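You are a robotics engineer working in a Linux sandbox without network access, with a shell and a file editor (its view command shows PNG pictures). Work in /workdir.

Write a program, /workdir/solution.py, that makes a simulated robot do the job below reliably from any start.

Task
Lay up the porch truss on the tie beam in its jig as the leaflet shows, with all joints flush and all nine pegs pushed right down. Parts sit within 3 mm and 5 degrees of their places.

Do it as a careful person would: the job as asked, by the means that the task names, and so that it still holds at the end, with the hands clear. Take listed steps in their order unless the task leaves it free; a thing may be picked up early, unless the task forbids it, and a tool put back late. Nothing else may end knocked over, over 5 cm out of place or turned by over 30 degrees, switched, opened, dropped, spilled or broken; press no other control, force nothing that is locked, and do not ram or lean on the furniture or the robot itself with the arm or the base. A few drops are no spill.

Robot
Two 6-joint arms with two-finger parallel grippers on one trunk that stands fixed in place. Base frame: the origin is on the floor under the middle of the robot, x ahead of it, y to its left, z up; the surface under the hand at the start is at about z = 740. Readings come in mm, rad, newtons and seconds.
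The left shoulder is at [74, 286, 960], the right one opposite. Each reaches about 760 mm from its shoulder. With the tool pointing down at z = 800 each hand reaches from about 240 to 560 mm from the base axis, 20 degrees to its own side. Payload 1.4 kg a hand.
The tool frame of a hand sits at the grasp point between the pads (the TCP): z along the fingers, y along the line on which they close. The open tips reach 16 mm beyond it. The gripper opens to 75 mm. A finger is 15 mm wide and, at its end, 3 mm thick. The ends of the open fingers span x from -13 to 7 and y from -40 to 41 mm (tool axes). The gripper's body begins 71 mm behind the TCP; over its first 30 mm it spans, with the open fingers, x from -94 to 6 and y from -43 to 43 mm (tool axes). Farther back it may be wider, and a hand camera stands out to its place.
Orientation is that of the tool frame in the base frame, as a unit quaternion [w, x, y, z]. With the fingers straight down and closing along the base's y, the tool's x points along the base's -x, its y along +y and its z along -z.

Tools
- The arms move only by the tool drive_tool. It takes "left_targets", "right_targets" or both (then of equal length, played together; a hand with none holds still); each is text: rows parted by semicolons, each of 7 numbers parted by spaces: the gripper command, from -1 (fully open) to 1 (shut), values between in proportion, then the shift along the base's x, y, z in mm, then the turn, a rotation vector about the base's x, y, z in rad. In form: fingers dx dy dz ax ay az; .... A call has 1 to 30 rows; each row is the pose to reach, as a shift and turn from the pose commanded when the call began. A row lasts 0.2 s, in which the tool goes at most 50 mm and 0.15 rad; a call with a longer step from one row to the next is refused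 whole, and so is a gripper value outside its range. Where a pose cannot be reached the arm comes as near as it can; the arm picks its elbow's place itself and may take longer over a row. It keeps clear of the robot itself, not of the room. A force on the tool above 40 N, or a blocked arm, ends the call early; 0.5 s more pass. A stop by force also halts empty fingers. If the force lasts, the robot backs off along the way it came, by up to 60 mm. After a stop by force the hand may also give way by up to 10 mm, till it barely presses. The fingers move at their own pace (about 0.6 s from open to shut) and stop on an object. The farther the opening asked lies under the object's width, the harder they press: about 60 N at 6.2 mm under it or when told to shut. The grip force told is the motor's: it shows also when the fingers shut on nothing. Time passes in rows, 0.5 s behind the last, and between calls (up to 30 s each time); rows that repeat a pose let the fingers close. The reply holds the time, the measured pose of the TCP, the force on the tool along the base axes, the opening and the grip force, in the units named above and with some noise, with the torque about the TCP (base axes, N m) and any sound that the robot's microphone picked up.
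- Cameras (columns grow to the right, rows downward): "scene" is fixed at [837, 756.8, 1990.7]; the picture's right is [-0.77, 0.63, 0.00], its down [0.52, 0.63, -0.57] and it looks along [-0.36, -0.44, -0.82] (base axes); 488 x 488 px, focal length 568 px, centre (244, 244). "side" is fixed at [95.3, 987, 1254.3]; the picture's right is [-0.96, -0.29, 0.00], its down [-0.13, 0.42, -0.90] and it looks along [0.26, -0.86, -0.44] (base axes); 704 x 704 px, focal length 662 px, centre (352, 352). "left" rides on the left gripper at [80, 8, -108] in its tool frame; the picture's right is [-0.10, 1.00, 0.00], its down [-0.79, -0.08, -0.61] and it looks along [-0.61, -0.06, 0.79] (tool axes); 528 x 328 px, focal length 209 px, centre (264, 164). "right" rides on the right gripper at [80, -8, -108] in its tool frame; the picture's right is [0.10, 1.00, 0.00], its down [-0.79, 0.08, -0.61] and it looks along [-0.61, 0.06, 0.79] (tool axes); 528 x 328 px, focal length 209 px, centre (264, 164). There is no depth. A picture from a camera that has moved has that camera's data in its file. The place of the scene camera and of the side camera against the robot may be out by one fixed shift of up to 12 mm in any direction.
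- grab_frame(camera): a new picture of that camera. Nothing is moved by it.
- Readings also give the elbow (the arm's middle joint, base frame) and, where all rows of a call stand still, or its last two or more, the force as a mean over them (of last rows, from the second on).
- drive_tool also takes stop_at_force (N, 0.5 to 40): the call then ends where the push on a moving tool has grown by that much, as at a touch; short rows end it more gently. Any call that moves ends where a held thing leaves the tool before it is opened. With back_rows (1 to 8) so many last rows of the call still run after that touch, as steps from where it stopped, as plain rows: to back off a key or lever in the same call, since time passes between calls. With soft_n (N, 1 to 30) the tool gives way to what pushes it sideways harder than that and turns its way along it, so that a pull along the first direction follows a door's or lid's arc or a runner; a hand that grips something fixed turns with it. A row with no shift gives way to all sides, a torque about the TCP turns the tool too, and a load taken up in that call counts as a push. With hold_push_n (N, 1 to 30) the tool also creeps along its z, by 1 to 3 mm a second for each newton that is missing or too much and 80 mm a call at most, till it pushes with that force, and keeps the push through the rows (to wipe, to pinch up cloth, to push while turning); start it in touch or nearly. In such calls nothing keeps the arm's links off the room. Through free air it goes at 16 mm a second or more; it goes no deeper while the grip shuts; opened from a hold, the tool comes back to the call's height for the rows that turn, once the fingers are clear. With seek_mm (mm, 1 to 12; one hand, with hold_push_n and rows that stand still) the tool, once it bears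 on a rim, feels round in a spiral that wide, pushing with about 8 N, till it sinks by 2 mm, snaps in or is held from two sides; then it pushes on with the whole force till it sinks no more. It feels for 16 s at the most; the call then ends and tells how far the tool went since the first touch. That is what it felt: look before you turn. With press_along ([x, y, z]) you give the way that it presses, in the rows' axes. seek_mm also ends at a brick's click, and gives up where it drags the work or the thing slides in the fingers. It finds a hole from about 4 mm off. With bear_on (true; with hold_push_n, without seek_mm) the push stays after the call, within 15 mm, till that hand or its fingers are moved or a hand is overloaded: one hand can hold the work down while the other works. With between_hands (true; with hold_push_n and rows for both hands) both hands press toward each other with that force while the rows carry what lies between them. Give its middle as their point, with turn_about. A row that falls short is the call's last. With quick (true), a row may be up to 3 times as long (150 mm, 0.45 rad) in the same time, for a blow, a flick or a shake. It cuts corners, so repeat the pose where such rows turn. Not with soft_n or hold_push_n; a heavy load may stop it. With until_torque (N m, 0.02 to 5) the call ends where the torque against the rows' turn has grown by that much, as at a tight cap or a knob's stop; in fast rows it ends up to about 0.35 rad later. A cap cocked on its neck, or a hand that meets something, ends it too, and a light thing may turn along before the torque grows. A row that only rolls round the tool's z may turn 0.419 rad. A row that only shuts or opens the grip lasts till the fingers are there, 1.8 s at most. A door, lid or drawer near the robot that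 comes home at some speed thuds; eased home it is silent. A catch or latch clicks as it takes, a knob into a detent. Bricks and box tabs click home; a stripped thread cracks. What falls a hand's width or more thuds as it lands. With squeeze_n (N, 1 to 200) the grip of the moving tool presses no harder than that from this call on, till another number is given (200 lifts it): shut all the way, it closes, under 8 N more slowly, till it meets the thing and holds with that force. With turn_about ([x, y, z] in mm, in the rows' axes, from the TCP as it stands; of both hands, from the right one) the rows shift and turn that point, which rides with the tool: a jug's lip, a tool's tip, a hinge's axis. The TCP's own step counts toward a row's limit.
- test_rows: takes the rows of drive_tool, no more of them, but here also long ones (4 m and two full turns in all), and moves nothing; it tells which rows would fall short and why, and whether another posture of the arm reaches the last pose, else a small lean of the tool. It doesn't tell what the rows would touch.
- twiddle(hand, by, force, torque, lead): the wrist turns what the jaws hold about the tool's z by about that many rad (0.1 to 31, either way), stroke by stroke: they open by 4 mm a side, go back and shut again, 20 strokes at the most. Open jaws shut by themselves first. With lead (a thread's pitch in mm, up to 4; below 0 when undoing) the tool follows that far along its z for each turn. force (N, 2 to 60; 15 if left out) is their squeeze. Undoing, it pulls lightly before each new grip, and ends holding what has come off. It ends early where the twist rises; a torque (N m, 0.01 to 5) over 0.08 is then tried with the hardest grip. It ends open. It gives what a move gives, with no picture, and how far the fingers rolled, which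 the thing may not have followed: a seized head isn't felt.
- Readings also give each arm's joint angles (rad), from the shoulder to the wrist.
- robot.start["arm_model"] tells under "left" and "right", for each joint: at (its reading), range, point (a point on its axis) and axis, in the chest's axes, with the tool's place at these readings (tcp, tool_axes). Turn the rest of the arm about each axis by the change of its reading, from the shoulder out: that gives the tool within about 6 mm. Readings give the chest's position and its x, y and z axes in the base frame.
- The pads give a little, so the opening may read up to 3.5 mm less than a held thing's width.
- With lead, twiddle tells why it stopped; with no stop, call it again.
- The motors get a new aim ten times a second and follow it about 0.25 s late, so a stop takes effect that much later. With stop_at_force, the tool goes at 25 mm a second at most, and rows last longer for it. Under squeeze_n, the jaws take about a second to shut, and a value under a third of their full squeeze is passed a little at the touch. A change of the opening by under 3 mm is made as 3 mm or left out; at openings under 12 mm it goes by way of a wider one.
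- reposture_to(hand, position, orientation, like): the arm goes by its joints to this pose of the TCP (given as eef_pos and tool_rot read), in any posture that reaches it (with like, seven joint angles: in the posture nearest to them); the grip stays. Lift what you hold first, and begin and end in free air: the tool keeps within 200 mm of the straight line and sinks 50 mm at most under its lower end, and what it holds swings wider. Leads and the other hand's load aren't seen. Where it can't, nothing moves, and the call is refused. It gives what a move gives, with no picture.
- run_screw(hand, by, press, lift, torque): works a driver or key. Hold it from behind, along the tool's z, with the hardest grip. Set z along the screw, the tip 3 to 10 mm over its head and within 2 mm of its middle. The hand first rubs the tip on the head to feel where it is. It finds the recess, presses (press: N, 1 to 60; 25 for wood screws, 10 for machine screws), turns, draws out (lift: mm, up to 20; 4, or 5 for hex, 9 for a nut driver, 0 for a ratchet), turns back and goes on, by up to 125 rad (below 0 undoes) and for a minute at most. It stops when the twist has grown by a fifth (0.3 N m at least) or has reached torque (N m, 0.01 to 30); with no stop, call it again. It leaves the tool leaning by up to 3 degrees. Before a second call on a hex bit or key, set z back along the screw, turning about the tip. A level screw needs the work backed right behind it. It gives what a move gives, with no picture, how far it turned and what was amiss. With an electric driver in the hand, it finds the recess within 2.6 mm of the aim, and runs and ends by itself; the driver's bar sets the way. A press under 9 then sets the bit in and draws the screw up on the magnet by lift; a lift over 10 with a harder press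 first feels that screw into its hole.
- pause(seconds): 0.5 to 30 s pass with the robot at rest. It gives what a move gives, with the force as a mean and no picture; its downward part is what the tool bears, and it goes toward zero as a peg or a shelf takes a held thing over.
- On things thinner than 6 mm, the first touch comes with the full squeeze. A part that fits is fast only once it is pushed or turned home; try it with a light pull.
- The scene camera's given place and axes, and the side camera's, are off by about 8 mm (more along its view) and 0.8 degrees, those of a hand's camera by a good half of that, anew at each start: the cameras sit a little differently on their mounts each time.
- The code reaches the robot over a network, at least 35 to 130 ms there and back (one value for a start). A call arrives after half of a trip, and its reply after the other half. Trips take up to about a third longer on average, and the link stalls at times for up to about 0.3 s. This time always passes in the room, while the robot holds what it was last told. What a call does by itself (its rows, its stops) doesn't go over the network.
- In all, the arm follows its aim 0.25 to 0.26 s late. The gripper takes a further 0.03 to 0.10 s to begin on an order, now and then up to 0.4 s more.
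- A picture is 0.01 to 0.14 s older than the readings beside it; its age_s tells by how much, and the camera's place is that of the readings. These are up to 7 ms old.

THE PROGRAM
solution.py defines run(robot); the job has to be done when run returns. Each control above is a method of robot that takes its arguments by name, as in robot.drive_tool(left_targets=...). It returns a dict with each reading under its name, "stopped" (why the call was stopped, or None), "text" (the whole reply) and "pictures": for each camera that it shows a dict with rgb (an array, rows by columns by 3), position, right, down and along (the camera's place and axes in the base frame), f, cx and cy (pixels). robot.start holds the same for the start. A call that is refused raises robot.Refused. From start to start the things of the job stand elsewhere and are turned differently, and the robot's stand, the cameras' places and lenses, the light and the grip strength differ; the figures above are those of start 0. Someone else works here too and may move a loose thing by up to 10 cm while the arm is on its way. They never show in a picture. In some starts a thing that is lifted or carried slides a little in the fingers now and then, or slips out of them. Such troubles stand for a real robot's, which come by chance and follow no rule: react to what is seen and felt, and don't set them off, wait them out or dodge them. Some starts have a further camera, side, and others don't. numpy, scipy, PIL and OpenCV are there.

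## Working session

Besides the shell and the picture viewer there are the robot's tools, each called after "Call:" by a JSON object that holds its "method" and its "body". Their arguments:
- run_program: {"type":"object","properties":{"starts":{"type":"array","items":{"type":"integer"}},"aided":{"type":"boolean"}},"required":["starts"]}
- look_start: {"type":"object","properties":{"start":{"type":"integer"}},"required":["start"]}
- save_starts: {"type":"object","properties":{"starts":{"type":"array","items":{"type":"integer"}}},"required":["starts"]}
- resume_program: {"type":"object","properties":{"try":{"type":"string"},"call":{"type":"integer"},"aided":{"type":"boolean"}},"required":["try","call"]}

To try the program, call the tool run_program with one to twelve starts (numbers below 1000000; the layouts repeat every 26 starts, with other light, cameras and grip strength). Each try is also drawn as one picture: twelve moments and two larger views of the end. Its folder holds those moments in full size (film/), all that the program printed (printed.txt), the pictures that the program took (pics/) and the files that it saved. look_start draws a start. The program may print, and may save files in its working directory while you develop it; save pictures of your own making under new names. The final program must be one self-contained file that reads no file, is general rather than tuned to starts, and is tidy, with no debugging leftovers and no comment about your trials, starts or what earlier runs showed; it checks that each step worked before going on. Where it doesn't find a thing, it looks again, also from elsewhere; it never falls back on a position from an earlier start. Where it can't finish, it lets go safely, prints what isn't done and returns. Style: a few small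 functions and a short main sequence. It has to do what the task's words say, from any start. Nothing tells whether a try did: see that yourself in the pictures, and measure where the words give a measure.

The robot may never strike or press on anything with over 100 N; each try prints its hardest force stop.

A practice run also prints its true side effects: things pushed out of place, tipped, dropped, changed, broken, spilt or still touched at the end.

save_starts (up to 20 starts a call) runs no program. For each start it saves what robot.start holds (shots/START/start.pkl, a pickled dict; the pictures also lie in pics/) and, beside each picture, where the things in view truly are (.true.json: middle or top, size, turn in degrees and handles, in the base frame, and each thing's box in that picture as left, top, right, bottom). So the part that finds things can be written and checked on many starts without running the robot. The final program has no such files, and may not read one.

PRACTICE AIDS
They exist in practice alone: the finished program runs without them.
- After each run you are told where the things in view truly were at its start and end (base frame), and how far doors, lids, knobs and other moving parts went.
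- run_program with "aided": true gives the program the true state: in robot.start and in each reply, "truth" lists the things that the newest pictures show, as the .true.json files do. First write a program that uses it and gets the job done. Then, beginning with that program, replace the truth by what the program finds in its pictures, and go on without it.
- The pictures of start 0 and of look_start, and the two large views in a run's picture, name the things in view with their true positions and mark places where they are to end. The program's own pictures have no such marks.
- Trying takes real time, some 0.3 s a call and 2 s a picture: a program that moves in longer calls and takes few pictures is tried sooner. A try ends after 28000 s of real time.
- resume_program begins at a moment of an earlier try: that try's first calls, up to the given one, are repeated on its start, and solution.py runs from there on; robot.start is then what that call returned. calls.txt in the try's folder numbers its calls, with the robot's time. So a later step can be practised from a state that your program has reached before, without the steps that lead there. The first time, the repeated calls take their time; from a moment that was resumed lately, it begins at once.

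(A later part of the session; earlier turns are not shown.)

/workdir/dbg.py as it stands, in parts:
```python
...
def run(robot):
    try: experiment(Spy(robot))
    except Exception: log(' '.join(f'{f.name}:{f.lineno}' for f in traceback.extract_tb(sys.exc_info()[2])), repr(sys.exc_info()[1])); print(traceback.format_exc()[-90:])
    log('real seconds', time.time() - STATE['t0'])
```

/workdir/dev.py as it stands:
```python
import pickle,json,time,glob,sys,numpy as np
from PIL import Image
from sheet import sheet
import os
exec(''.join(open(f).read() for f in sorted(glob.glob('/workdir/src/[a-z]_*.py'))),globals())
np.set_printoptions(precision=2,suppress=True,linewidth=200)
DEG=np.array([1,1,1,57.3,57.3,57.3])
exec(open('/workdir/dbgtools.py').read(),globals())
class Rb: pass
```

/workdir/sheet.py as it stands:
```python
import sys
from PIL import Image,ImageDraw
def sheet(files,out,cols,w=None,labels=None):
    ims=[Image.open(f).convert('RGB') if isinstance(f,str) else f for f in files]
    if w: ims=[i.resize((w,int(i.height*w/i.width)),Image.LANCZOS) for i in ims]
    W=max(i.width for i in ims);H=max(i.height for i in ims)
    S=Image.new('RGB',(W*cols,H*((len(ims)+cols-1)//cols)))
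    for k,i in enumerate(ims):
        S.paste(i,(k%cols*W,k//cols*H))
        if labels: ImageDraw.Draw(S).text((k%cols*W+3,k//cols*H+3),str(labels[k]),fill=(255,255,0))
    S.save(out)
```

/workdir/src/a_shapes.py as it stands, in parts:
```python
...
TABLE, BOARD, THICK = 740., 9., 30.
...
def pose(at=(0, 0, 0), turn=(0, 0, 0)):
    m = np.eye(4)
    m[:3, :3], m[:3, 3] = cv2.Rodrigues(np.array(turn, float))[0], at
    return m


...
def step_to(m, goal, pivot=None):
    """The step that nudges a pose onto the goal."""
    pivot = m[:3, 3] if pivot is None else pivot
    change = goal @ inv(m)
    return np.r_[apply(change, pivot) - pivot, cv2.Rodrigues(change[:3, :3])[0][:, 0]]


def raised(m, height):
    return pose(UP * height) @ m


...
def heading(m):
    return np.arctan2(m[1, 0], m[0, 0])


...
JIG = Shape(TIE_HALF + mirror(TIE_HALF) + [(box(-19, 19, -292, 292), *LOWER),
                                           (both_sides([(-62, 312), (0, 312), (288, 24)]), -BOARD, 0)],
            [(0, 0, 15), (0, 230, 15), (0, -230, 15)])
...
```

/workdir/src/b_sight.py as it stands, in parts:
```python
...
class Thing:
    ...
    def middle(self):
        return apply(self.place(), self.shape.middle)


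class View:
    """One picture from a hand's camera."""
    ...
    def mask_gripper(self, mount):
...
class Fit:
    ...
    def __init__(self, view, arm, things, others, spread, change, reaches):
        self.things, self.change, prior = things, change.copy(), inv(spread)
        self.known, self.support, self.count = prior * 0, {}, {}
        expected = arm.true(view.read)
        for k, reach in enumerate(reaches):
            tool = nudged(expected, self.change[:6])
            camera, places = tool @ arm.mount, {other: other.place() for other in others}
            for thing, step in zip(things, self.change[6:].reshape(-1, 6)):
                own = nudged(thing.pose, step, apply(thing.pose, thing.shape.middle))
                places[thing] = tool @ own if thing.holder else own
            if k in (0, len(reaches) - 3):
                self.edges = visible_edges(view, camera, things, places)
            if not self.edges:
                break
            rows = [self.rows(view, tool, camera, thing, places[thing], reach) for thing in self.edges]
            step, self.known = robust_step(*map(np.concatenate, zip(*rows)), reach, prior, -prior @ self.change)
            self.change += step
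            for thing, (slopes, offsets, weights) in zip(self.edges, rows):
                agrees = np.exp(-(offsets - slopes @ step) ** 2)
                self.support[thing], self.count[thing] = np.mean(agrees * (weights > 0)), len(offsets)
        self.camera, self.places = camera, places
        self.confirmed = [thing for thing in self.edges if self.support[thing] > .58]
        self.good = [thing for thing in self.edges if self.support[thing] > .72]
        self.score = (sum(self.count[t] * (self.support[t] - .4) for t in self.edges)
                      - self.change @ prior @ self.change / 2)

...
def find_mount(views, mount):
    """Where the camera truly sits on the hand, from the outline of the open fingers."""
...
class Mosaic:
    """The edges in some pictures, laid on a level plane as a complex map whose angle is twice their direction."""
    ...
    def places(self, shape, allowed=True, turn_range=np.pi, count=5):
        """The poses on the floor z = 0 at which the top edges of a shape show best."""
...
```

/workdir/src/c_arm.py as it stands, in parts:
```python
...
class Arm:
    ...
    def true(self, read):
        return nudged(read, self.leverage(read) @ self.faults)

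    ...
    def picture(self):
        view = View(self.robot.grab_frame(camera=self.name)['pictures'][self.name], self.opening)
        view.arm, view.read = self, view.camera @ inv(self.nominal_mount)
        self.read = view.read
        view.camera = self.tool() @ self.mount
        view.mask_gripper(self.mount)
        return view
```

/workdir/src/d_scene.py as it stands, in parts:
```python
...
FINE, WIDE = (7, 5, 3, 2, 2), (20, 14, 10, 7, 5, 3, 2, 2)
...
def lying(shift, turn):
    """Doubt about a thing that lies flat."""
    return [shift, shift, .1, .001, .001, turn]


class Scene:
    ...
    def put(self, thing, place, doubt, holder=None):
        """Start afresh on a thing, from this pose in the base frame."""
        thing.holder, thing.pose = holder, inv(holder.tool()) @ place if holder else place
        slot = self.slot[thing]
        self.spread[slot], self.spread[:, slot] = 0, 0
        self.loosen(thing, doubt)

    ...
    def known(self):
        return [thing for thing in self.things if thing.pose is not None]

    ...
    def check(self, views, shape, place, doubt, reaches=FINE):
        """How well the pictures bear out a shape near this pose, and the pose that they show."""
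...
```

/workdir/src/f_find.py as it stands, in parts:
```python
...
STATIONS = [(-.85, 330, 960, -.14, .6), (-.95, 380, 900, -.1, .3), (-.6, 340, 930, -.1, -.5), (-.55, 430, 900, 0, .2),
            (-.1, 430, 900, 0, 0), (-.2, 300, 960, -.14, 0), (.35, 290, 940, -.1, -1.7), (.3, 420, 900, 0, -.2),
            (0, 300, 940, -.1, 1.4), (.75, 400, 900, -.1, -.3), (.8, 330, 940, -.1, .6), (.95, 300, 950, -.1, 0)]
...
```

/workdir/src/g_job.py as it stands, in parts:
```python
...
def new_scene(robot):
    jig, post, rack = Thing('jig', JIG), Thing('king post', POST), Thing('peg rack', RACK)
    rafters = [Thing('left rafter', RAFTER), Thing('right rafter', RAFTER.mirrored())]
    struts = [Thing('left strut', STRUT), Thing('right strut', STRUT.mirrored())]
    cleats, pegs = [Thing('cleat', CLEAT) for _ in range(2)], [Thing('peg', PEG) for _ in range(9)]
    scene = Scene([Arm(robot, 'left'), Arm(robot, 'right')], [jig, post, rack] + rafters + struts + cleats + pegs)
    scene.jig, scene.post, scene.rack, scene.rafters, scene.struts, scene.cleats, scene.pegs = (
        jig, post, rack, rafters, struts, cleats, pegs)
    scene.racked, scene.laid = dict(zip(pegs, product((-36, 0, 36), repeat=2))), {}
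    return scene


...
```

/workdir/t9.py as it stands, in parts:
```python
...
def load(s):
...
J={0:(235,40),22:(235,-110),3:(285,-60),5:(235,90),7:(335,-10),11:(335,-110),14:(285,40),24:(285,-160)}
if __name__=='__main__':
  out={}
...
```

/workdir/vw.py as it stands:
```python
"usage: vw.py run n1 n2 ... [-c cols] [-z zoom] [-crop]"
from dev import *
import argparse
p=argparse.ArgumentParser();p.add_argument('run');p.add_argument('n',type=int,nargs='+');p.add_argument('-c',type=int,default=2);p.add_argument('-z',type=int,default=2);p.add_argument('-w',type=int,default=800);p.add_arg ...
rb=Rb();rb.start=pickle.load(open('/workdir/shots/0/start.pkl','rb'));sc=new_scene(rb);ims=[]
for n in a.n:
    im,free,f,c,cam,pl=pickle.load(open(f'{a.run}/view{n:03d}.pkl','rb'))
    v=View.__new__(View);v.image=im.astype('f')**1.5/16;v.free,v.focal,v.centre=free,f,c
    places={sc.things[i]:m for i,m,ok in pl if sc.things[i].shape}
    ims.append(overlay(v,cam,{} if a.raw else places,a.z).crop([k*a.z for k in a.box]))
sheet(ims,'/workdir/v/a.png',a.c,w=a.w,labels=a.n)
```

View /workdir/v/a.png

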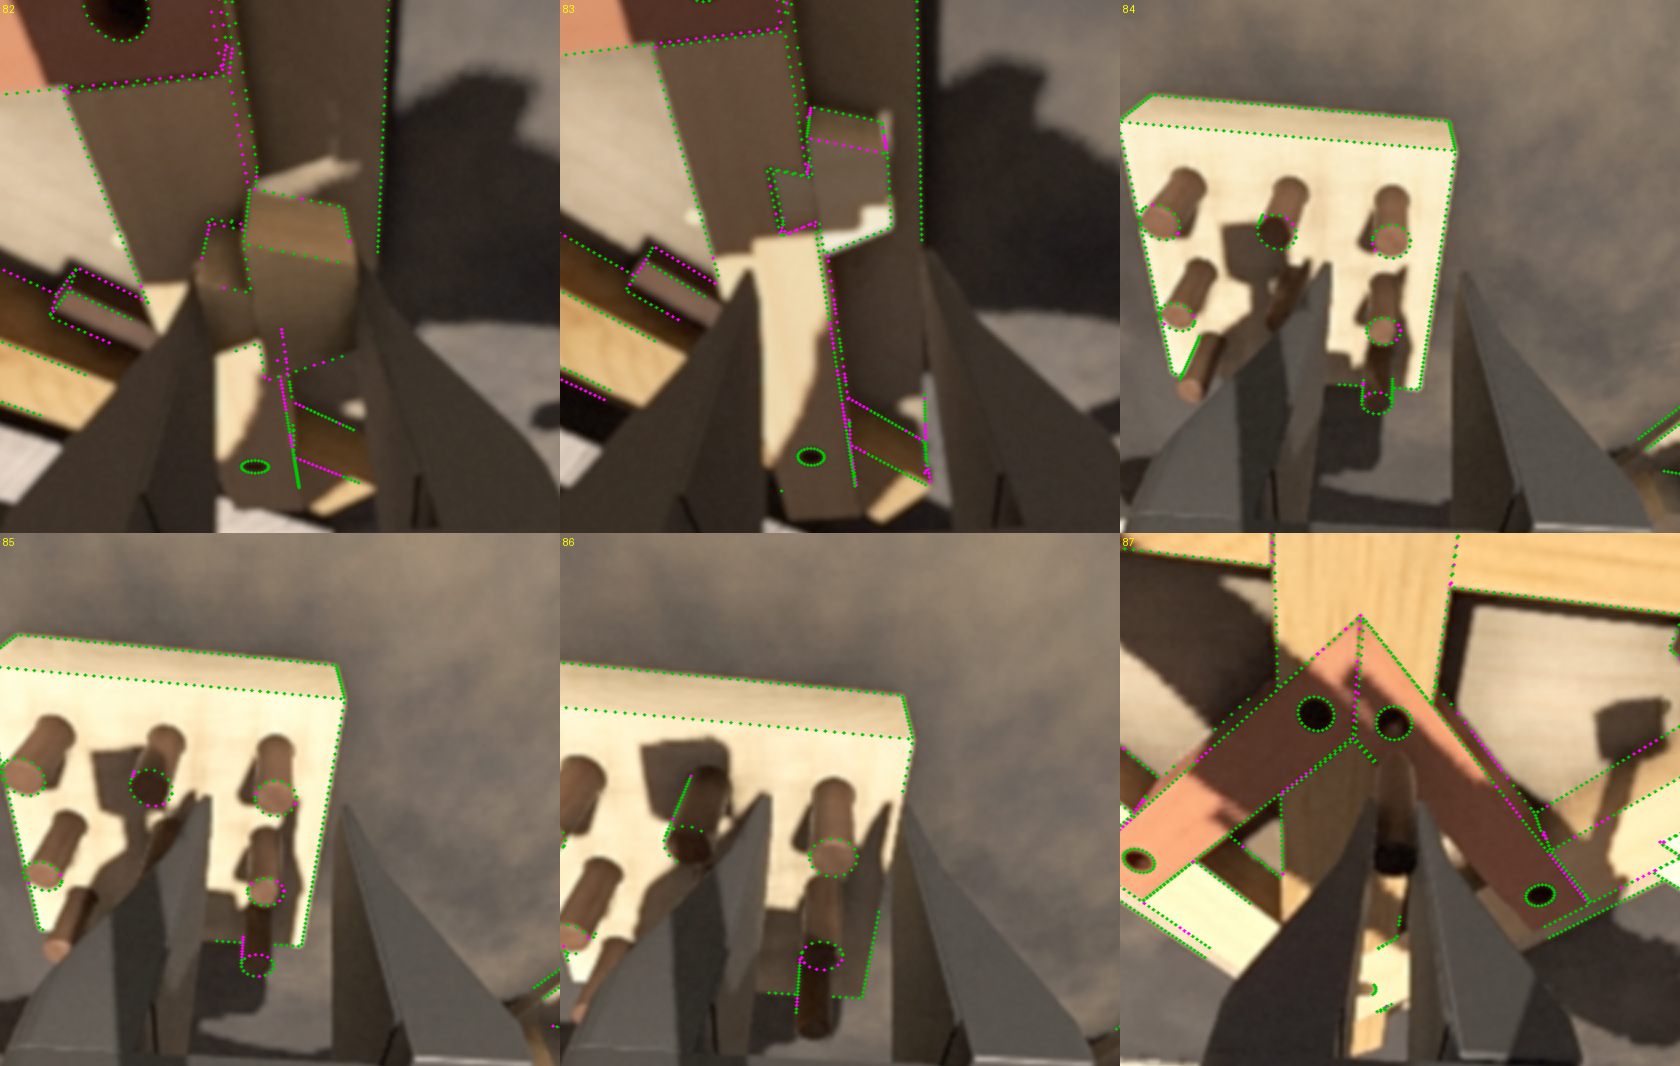

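```bash
cd /workdir && for s in 1 2; do grep -B7 -A0 STUCK runs/018_start$s/log.txt | cut -c1-150; done
```

```text
[77]    want  10.0  -3.9  25.5  -5.7   2.7  -0.1 | read   9.6  -5.8  26.2  -5.8   2.8  -0.1 | F   0.6   0.6  -0.5
[78]    want  10.0   5.5  24.5  -5.7   2.7  -0.1 | read   7.9   0.1  22.1  -6.3   3.1  -0.0 | F  -1.8  -0.1  -2.8
[79]    want  10.0   3.6  18.0  -1.7   2.8  -0.0 | read  11.0  -0.1  17.3  -2.5   2.5   0.0 | F   3.5  -4.2  -0.1
[80]    want  10.0   0.0  12.0  -0.0   2.8   0.0 | read  11.0  -1.2  12.2  -0.6   2.3  -0.1 | F  -5.6   8.0   3.4
[81]    want -10.0   0.0  11.0  -0.0   2.8   0.0 | read   1.8  -2.0   7.9  -0.7   0.3  -0.3 | F   7.6  -3.1   5.3
[82]    want  -3.0   0.0   4.0  -0.0   1.1   0.0 | read   2.9  -1.8   6.9  -0.6   0.3  -0.3 | F  -3.1   4.7   6.9
[83]    want   0.0  -0.0  -3.0   0.0   0.0   0.0 | read   2.8  -1.9   5.2  -0.8  -0.2  -0.2 | F  -2.4   4.8  11.7
[83] STUCK
--
[178] == right strut right 30 0.15 0 True [284.39 -59.16 748.98]
[185]   off [-0.97  0.01 -0.56 -0.03 -0.21 -0.19] s 0.93
[194]   off [-0.08  0.88 -0.43  0.08  0.05  0.31] s 0.83
[195]    want  -9.0  -2.8  31.5  -9.1   9.7  -0.8 | read  -8.6  -2.5  31.2  -8.8   9.5  -0.5 | F  -5.3  -2.0   4.8
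[196]    want  -9.0   7.1  30.5  -9.1   9.7  -0.8 | read  -8.5  -1.7  31.5 -10.3   9.7  -0.4 | F   1.8   3.7   1.0
[197]    want  -9.0   3.8  24.0  -2.3   6.3  -0.1 | read  -9.2  -1.7  30.0  -3.3   6.8   0.3 | F  -6.2   1.9  15.8
[198]    want  -6.0   0.0  22.0  -0.0   5.2   0.0 | read  -8.5  -1.9  30.3  -0.1   6.4   0.4 | F  -5.9  -0.8  18.3
[198] STUCK
[205]   off [-0.23 -0.29 -0.85  0.04 -0.48  0.03] s 0.84
[206]    want  -9.0  -2.8  31.5  -9.1   9.7  -0.8 | read  -9.7  -1.8  32.1  -9.2  10.1  -0.7 | F  -4.5  -3.5   6.7
[207]    want  -9.0   7.1  30.5  -9.1   9.7  -0.8 | read -11.0  -0.5  31.6 -10.7  10.2  -1.0 | F   2.4   1.9   3.9
[208]    want  -9.0   3.8  24.0  -2.3   6.3  -0.1 | read -11.6   0.0  30.3  -3.5   7.3  -0.6 | F  -8.4   0.6  20.9
[208] STUCK
[95]    want  10.0  -3.9  25.5  -5.7   2.7  -0.1 | read   9.6  -3.9  26.3  -5.9   2.9  -0.2 | F   2.1   1.2  -2.4
[96]    want  10.0   5.5  24.5  -5.7   2.7  -0.1 | read   8.6   1.0  24.9  -6.3   3.1   0.4 | F  -4.9  -2.5  -1.9
[97]    want  10.0   3.6  18.0  -1.7   2.8  -0.0 | read  10.6   0.3  17.1  -2.4   2.9   0.3 | F   2.4   1.3  -3.4
[98]    want  10.0  -0.0  12.0  -0.0   2.8   0.0 | read  10.6  -0.3  14.3  -0.1   2.9   0.1 | F   0.9   1.5   3.4
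[99]    want -10.0   0.0  11.0  -0.0   2.8   0.0 | read   2.9   0.2   7.8   0.5   0.3   0.5 | F   7.3   1.3   9.0
[100]    want  -3.0   0.0   4.0  -0.0   1.1  -0.0 | read   3.9  -0.2   6.5   0.4   0.1   0.5 | F  -2.4  -1.4  11.8
[101]    want   0.0   0.0  -3.0   0.0   0.0   0.0 | read   4.4   0.1   4.4   0.4  -0.5   0.4 | F   1.8   0.0  20.4
[101] STUCK
[109]   off [ 0.69  0.63  2.43 -0.02 -0.13 -0.15] s 0.9
[110]    want  10.0  -3.9  25.5  -5.7   2.7  -0.1 | read   9.2  -3.2  25.1  -5.9   2.9  -0.5 | F  -1.6   0.0  -0.4
[111]    want  10.0   5.5  24.5  -5.7   2.7  -0.1 | read   9.0   0.5  24.7  -6.3   2.9   0.7 | F  -1.5  -2.0  -0.6
[112]    want  10.0   3.6  18.0  -1.7   2.8  -0.0 | read   8.1  -0.4  16.7  -2.8   2.9   0.4 | F   3.3   2.3  -2.5
[113]    want  10.0   0.0  12.0  -0.0   2.8   0.0 | read   8.8  -0.7  13.9  -0.6   2.8   0.2 | F   3.5   2.0   7.3
[114]    want -10.0   0.0  11.0  -0.0   2.8   0.0 | read   6.1   0.2   5.1   0.2  -0.7   0.5 | F   7.6  -0.7  11.1
[115]    want  -3.0   0.0   4.0   0.0   1.1   0.0 | read   7.4  -0.3   4.0   0.3  -1.0   0.6 | F   5.8   1.4  15.0
[115] STUCK
```

```bash
cd /workdir && grep -h "want   9.0  *-*0.0  13.0" -A1 runs/018*/log.txt | grep -v "^--" | cut -c1-125; ls runs/018_start3/pics | head -4; ls runs/018_start3/pics | wc -l; cat runs/018_start3/pics/$(ls runs/018_start3/pics | grep json | tail -1) | head -c 600; python - <<'E'
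from dev import *
import argparse
ims=[]
sheet(sorted(glob.glob('runs/018_start3/pics/*left.png'))[-12:],'v/a.png',4,w=420)
E
```

```text
[105]    want   9.0   0.0  13.0  -0.0   2.3   0.0 | read   3.0  -1.0  16.5   0.3   3.4   0.2 | F  -5.5   4.2   3.5
[106]    want  -7.0   0.0   8.0  -0.0   1.7   0.0 | read  -2.1  -0.1   2.7   0.7   0.6   0.5 | F   6.0  -5.0  -1.3
[132]    want   9.0   0.0  13.0  -0.0   2.3   0.0 | read   2.8  -0.3  15.9  -0.4   3.1  -0.0 | F  -5.0  -5.6   1.2
[133]    want  -7.0   0.0   8.0  -0.0   1.7   0.0 | read  -1.5  -1.0   3.3  -0.5   0.5  -0.2 | F   5.5   5.6   0.0
[120]    want   9.0   0.0  13.0   0.0   2.3  -0.0 | read   3.3  -0.3  17.3   0.6   3.6   0.2 | F  -8.7   6.6   2.9
[121]    want  -7.0   0.0   8.0   0.0   1.7  -0.0 | read  -1.0   0.6   3.3   1.0   0.7   0.4 | F   7.2  -6.9  -1.2
[147]    want   9.0   0.0  13.0   0.0   2.3  -0.0 | read   2.4  -0.2  17.9   0.1   3.9   0.2 | F  -5.7  -3.5   0.2
[148]    want  -7.0   0.0   8.0   0.0   1.7  -0.0 | read  -2.9  -1.4   5.5  -0.7   1.6  -0.1 | F   4.8   5.8  -0.1
[153]    want   9.0   0.0  13.0   0.0   2.3  -0.0 | read   5.4   1.2  13.5   0.1   2.3  -0.6 | F  -5.9   0.2   4.6
[154]    want  -7.0   0.0   8.0   0.0   1.7  -0.0 | read  -2.2   0.2   7.2   0.2   0.8  -0.0 | F   1.4  -4.1   0.8
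[177]    want   9.0  -0.0  13.0   0.0   2.3   0.0 | read   2.5  -0.9  17.3  -0.2   3.7   0.3 | F  -5.9  -4.2   0.8
[178]    want  -7.0  -0.0   8.0   0.0   1.7  -0.0 | read  -3.2  -1.7   6.3  -0.8   1.4   0.0 | F   5.1   4.0   0.7
000_left.json
000_left.png
000_right.json
000_right.png
56
{"position": [189.5, -492.0, 1066.5], "right": [0.7622, 0.647, 0.02], "down": [0.5387, -0.6511, 0.5347], "along": [0.3591, -0.3968, -0.8447], "f": 208.6, "cx": 264.0, "cy": 164.0, "age_s": 0.027}
```

View /workdir/v/a.png

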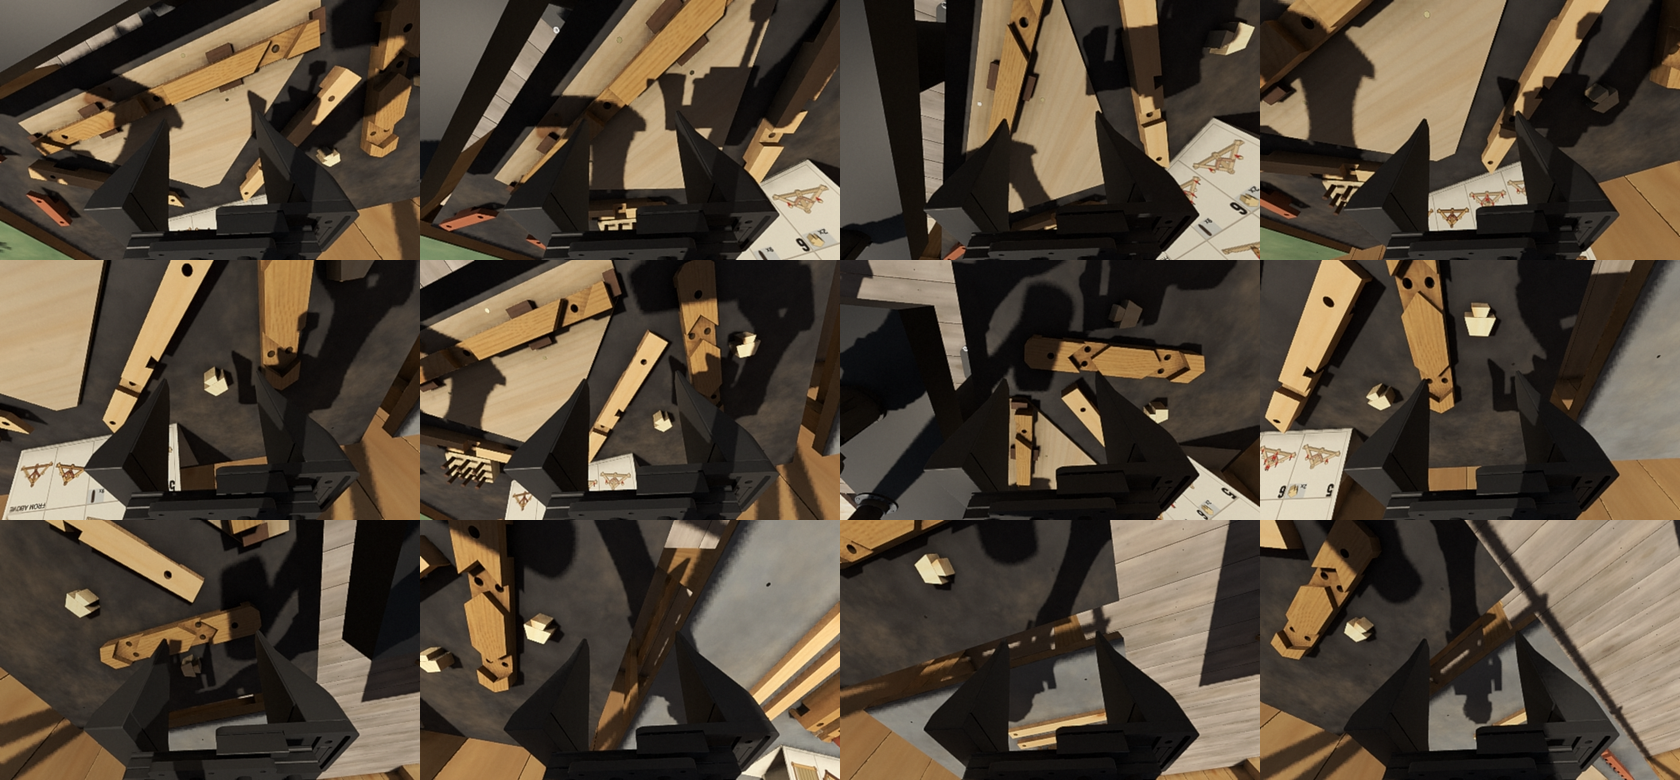

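```bash
cd /workdir && ls runs/018_start3/pics | tr '\n' ' '; python vw.py runs/018_start3 0 1 2 3 4 5 6 7 8 9 10 11 -c 4 -w 440 -box 0 0 528 328; cp v/a.png v/b.png
```

```text
000_left.json 000_left.png 000_right.json 000_right.png 000_scene.json 000_scene.png 000_side.json 000_side.png 002_left.json 002_left.png 004_left.json 004_left.png 007_left.json 007_left.png 009_left.json 009_left.png 012_left.json 012_left.png 014_left.json 014_left.png 017_left.json 017_left.png 019_left.json 019_left.png 022_left.json 022_left.png 024_left.json 024_left.png 027_left.json 027_left.png 029_left.json 029_left.png 033_right.json 033_right.png 035_right.json 035_right.png 037_right.json 037_right.png 040_right.json 040_right.png 043_right.json 043_right.png 045_right.json 045_right.png 048_right.json 048_right.png 050_right.json 050_right.png 053_right.json 053_right.png 055_right.json 055_right.png 058_right.json 058_right.png 060_right.json 060_right.png 
```

View /workdir/v/b.png

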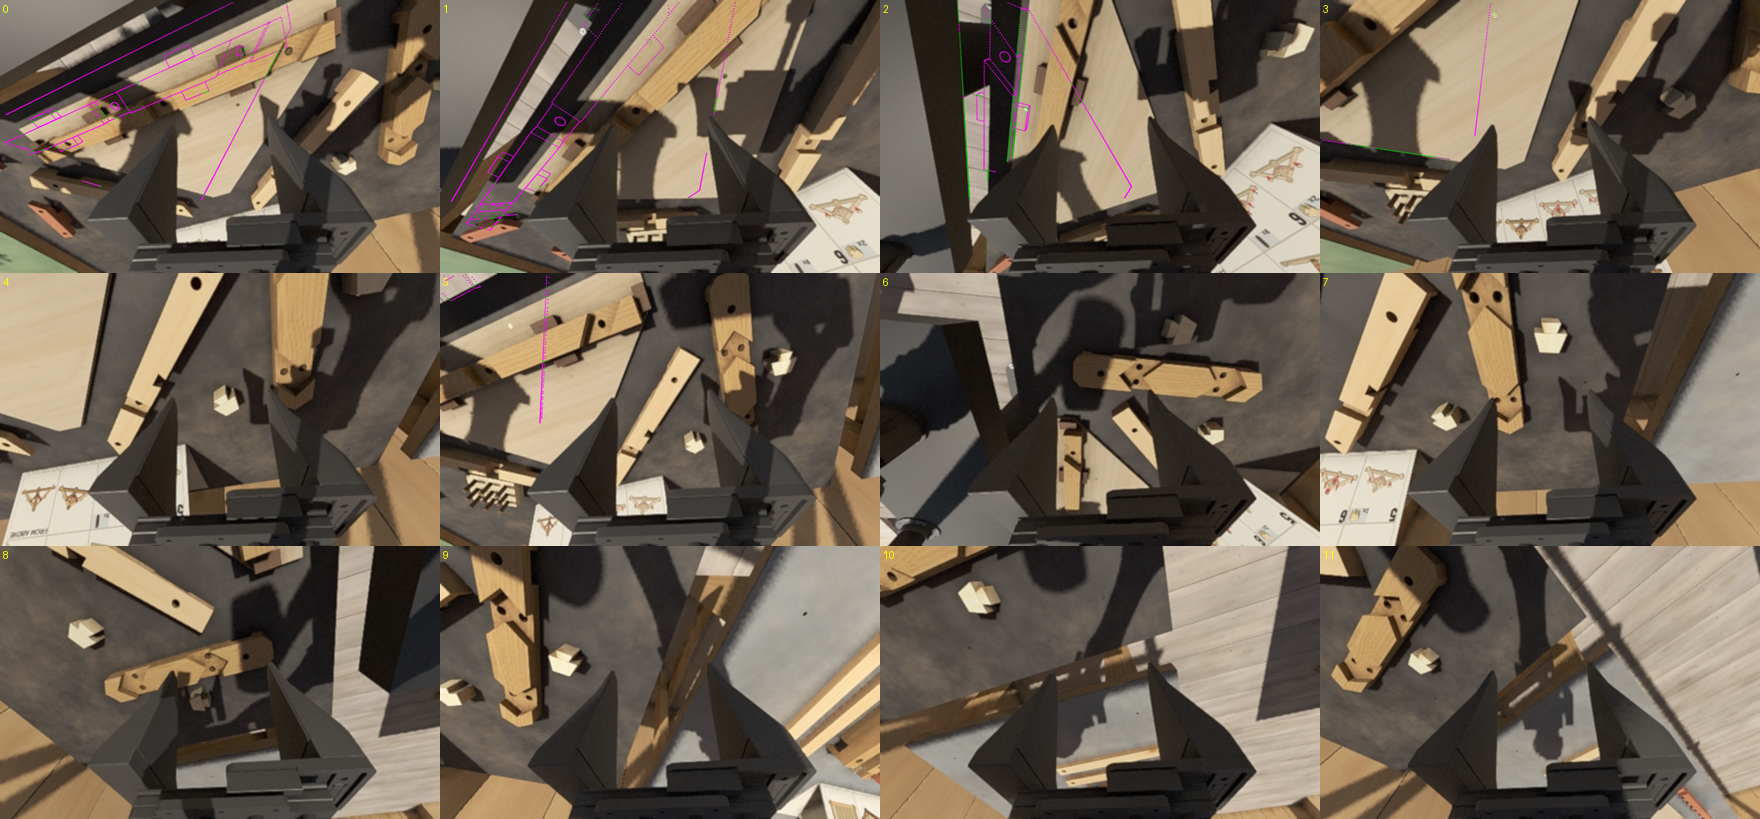

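```bash
cd /workdir && cat > replay.py <<'E'
from dev import *
import re
def log(*a): 
    if VERB: print(*[round(float(v),2) if isinstance(v,(float,np.floating)) else v for v in a])
import dev; VERB=0
def pic(f):
    d=json.load(open(f[:-4]+'.json')); d['rgb']=np.array(Image.open(f).convert('RGB')); return d
class Fake:
    def __init__(s,run):
        st=pickle.load(open('/workdir/shots/0/start.pkl','rb'));s.q={}
        for a in('left','right'):
            fs=sorted(glob.glob(f'{run}/pics/*_{a}.png'),key=lambda f:int(os.path.basename(f).split('_')[0]));s.q[a]=fs[1:]
        s.start=st;s.last={}
    def grab_frame(s,camera):
        if s.q[camera]: s.last[camera]=s.q[camera].pop(0)
        return dict(pictures={camera:pic(s.last[camera])})
    def drive_tool(s,**k): return dict(s.start,stopped=None)
def truth(run):
    n=int(run.split('start')[1])%26
    T={}
    for f in glob.glob(f'/workdir/shots/{n}/pics/*.true.json'):
        j=json.load(open(f))
        for t in (j if isinstance(j,list) else j['things']): T[json.dumps(t['centre'])]=t
    return list(T.values())
E
cat > t15.py <<'E'
import replay,dev; from replay import *
dev.log=replay.log; replay.VERB=1
rb=Fake(sys.argv[1]); sc=new_scene(rb)
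for arm in sc.arms:
    views=[arm.picture() for _ in STATIONS]; arm.mount=find_mount(views,arm.mount); print(step_to(arm.nominal_mount,arm.mount)*DEG)
    for v in views: v.camera=v.read@arm.mount; v.mask_gripper(arm.mount)
    for k,v in enumerate(views[:6]):
        out=[]
        for p in Mosaic([v],TABLE+BOARD+THICK,(150,-560),(720,560),5.).places(JIG,turn_range=.25):
            s,q=sc.check([v],JIG,raised(p,749),lying(30,.05),WIDE); out.append(f'({p[0,3]:.0f},{p[1,3]:.0f},{np.degrees(heading(p)):.0f}) {s:.2f}')
        print(k,' '.join(out))
E
ls shots/3/pics; python t15.py runs/018_start3
```

```text
000_left.json
000_left.png
000_left.true.json
000_right.json
000_right.png
000_right.true.json
000_scene.json
000_scene.png
000_scene.true.json
000_side.json
000_side.png
000_side.true.json
[ 0.19  0.03  5.35  0.01 -0.02  0.09]
0 (282,-61,3) 0.86 (282,-16,3) 0.41 (237,-43,1) 0.46 (287,-121,3) 0.42 (192,-121,3) 0.41
1 (237,-53,1) 0.79 (197,-248,1) 0.42 (197,-158,1) 0.21 (197,-133,1) 0.29 (192,-106,3) 0.38
2 (207,7,1) 0.49 (202,79,3) 0.42 (207,-43,1) 0.41 (287,-68,1) 0.81 (212,-103,1) 0.40
3 (292,-78,1) 0.86 (332,-116,3) 0.86 (332,-45,-0) 0.37 (372,-75,-0) 0.24 (372,-153,1) 0.26
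4 (282,-38,1) 0.78 (372,-121,3) 0.39 (322,-78,1) 0.62 (317,0,-0) 0.68 (367,-55,-0) 0.48
5 (292,-63,1) 0.85 (287,84,3) 0.39 (292,17,1) 0.45 (332,37,1) 0.33 (247,127,1) 0.41
[ 7.36 -2.71 -5.93 -0.22  0.1  -0.12]
0 (287,-61,3) 0.87 (287,-91,3) 0.87 (242,-46,3) 0.87 (247,-74,5) 0.87 (247,-141,3) 0.37
1 (232,209,3) 0.45 (192,159,3) 0.44 (237,159,3) 0.42 (187,244,3) 0.43 (187,269,3) 0.27
2 (212,-31,3) 0.45 (207,89,3) 0.40 (207,119,3) 0.42 (292,-101,3) 0.86 (217,-91,3) 0.64
3 (297,-106,3) 0.87 (337,-44,5) 0.58 (337,-74,5) 0.44 (292,-41,3) 0.87 (372,-23,1) 0.28
4 (313,-162,6) 0.74 (283,-137,6) 0.75 (382,-79,5) 0.23 (338,-132,6) 0.74 (252,-106,3) 0.89
5 (282,-126,3) 0.40 (277,-61,3) 0.87 (282,-176,3) 0.40 (322,-161,3) 0.31 (287,-201,3) 0.39
```

```bash
cd /workdir && python - <<'E'
p='src/b_sight.py';s=open(p).read()
s=s.replace("""                agrees = np.exp(-(offsets - slopes @ step) ** 2)
                self.support[thing], self.count[thing] = np.mean(agrees * (weights > 0)), len(offsets)
""","""                agrees = np.exp(-(offsets - slopes @ step) ** 2) * (weights > 0)
                ways = slopes[:, 6 + 6 * things.index(thing):][:, :2]
                ways = np.r_[ways / (norm(ways, axis=1, keepdims=True) + 1e-9), 2 * np.eye(2)]
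                shares = solve(ways.T @ ways, ways.T * np.r_[agrees, [agrees.mean()] * 2] @ ways)
                self.weak[thing] = np.linalg.eigvals(shares).real.min()
                self.support[thing], self.count[thing] = np.mean(agrees), len(offsets)
""").replace("self.known, self.support, self.count = prior * 0, {}, {}","self.known, self.support, self.count, self.weak = prior * 0, {}, {}, {}")
open(p,'w').write(s)
E
cat > t16.py <<'E'
from dev import *
rb=Rb();rb.start=pickle.load(open('/workdir/shots/0/start.pkl','rb'))
def loadview(f):
    sc=new_scene(rb);arm=sc.arms[0]
    im,free,fo,c,cam,pl=pickle.load(open(f,'rb'))
    v=View.__new__(View);v.image=im.astype('f')**1.5/16;v.free,v.focal,v.centre=free,fo,c
    v.read=cam@inv(arm.mount);v.arm=arm;v.camera=cam;sc.spread[:34,:34]*=1e-4
    for i,m,ok in pl:
        if sc.things[i].shape: sc.put(sc.things[i],m,lying(1,.005))
    return sc,arm,v
if __name__=='__main__':
  res={}
  for run in ('018_start0','018_start1','018_start2'):
    for f in sorted(glob.glob(f'runs/{run}/view*.pkl'))[28::3]:
        sc,arm,v=loadview(f);tool=v.read[:3,3]
        fit=sc.fit(arm,v,sc.known())
        for t in fit.edges:
            if t.name!='peg' and fit.count[t]>60: res.setdefault(t.name.split()[-1],[]).append((fit.support[t],fit.weak[t]))
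        t=min(sc.things[1:2]+sc.things[3:7],key=lambda t:norm(t.middle()-tool))
        if norm(t.middle()-tool)<70 and t.pose[2,3]<742:
            ax={'post':(1,0,0),'left rafter':(1,-1,0),'right rafter':(1,1,0),'left strut':(1,1,0),'right strut':(1,-1,0)}[t.name.replace('king ','')];p0=t.pose
            out=[]
            for d in (-60,-30,-15,0,15,30,60):
                sc.put(t,p0@pose(np.array(ax)/norm(ax)*d),lying(1,.005));g=sc.fit(arm,v,sc.known(),2)
                out.append(f'{g.support.get(t,0):.2f}/{g.weak.get(t,0):.2f}')
            print(t.name,' '.join(out))
  for k,v in res.items(): print(k,len(v),np.percentile(v,[0,5,25,50],axis=0).T.ravel())
E
python t16.py
```

```text
king post 0.24/0.15 0.27/0.19 0.33/0.14 0.75/0.68 0.35/0.19 0.28/0.16 0.17/0.05
left rafter 0.41/0.13 0.33/0.21 0.44/0.24 0.85/0.74 0.53/0.18 0.60/0.54 0.68/0.44
right rafter 0.43/0.08 0.46/0.19 0.60/0.30 0.92/0.81 0.61/0.35 0.50/0.26 0.59/0.10
left strut 0.58/0.09 0.67/0.16 0.64/0.29 0.93/0.89 0.59/0.26 0.48/0.15 0.38/0.12
right strut 0.59/0.09 0.70/0.36 0.66/0.30 0.96/0.95 0.61/0.27 0.50/0.09 0.35/0.04
king post 0.22/0.16 0.32/0.25 0.42/0.26 0.92/0.90 0.44/0.26 0.35/0.22 0.24/0.18
left rafter 0.43/0.15 0.37/0.25 0.48/0.31 0.87/0.77 0.53/0.20 0.60/0.56 0.71/0.42
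right rafter 0.43/0.09 0.48/0.24 0.60/0.32 0.92/0.85 0.66/0.44 0.54/0.27 0.57/0.10
left strut 0.61/0.09 0.69/0.17 0.71/0.37 0.93/0.91 0.56/0.22 0.48/0.14 0.38/0.18
right strut 0.53/0.19 0.56/0.13 0.59/0.25 0.93/0.91 0.57/0.21 0.53/0.14 0.57/0.24
king post 0.24/0.20 0.32/0.25 0.35/0.18 0.84/0.82 0.39/0.23 0.30/0.23 0.22/0.17
left rafter 0.42/0.08 0.46/0.32 0.53/0.15 0.95/0.92 0.50/0.11 0.52/0.43 0.66/0.24
right rafter 0.41/0.04 0.44/0.21 0.64/0.36 0.94/0.88 0.67/0.46 0.55/0.33 0.53/0.14
left strut 0.57/0.08 0.66/0.17 0.73/0.40 0.90/0.87 0.56/0.22 0.48/0.13 0.45/0.06
right strut 0.51/0.08 0.52/0.13 0.58/0.22 0.94/0.92 0.61/0.28 0.63/0.33 0.55/0.10
post 61 [0.57 0.67 0.75 0.82 0.5  0.58 0.71 0.76]
rafter 113 [0.47 0.69 0.8  0.85 0.47 0.62 0.75 0.81]
cleat 64 [0.45 0.64 0.75 0.83 0.4  0.59 0.7  0.77]
jig 66 [0.56 0.69 0.78 0.82 0.46 0.6  0.69 0.75]
rack 23 [0.83 0.84 0.9  0.94 0.71 0.76 0.89 0.93]
strut 51 [0.66 0.7  0.8  0.84 0.47 0.66 0.75 0.81]
```

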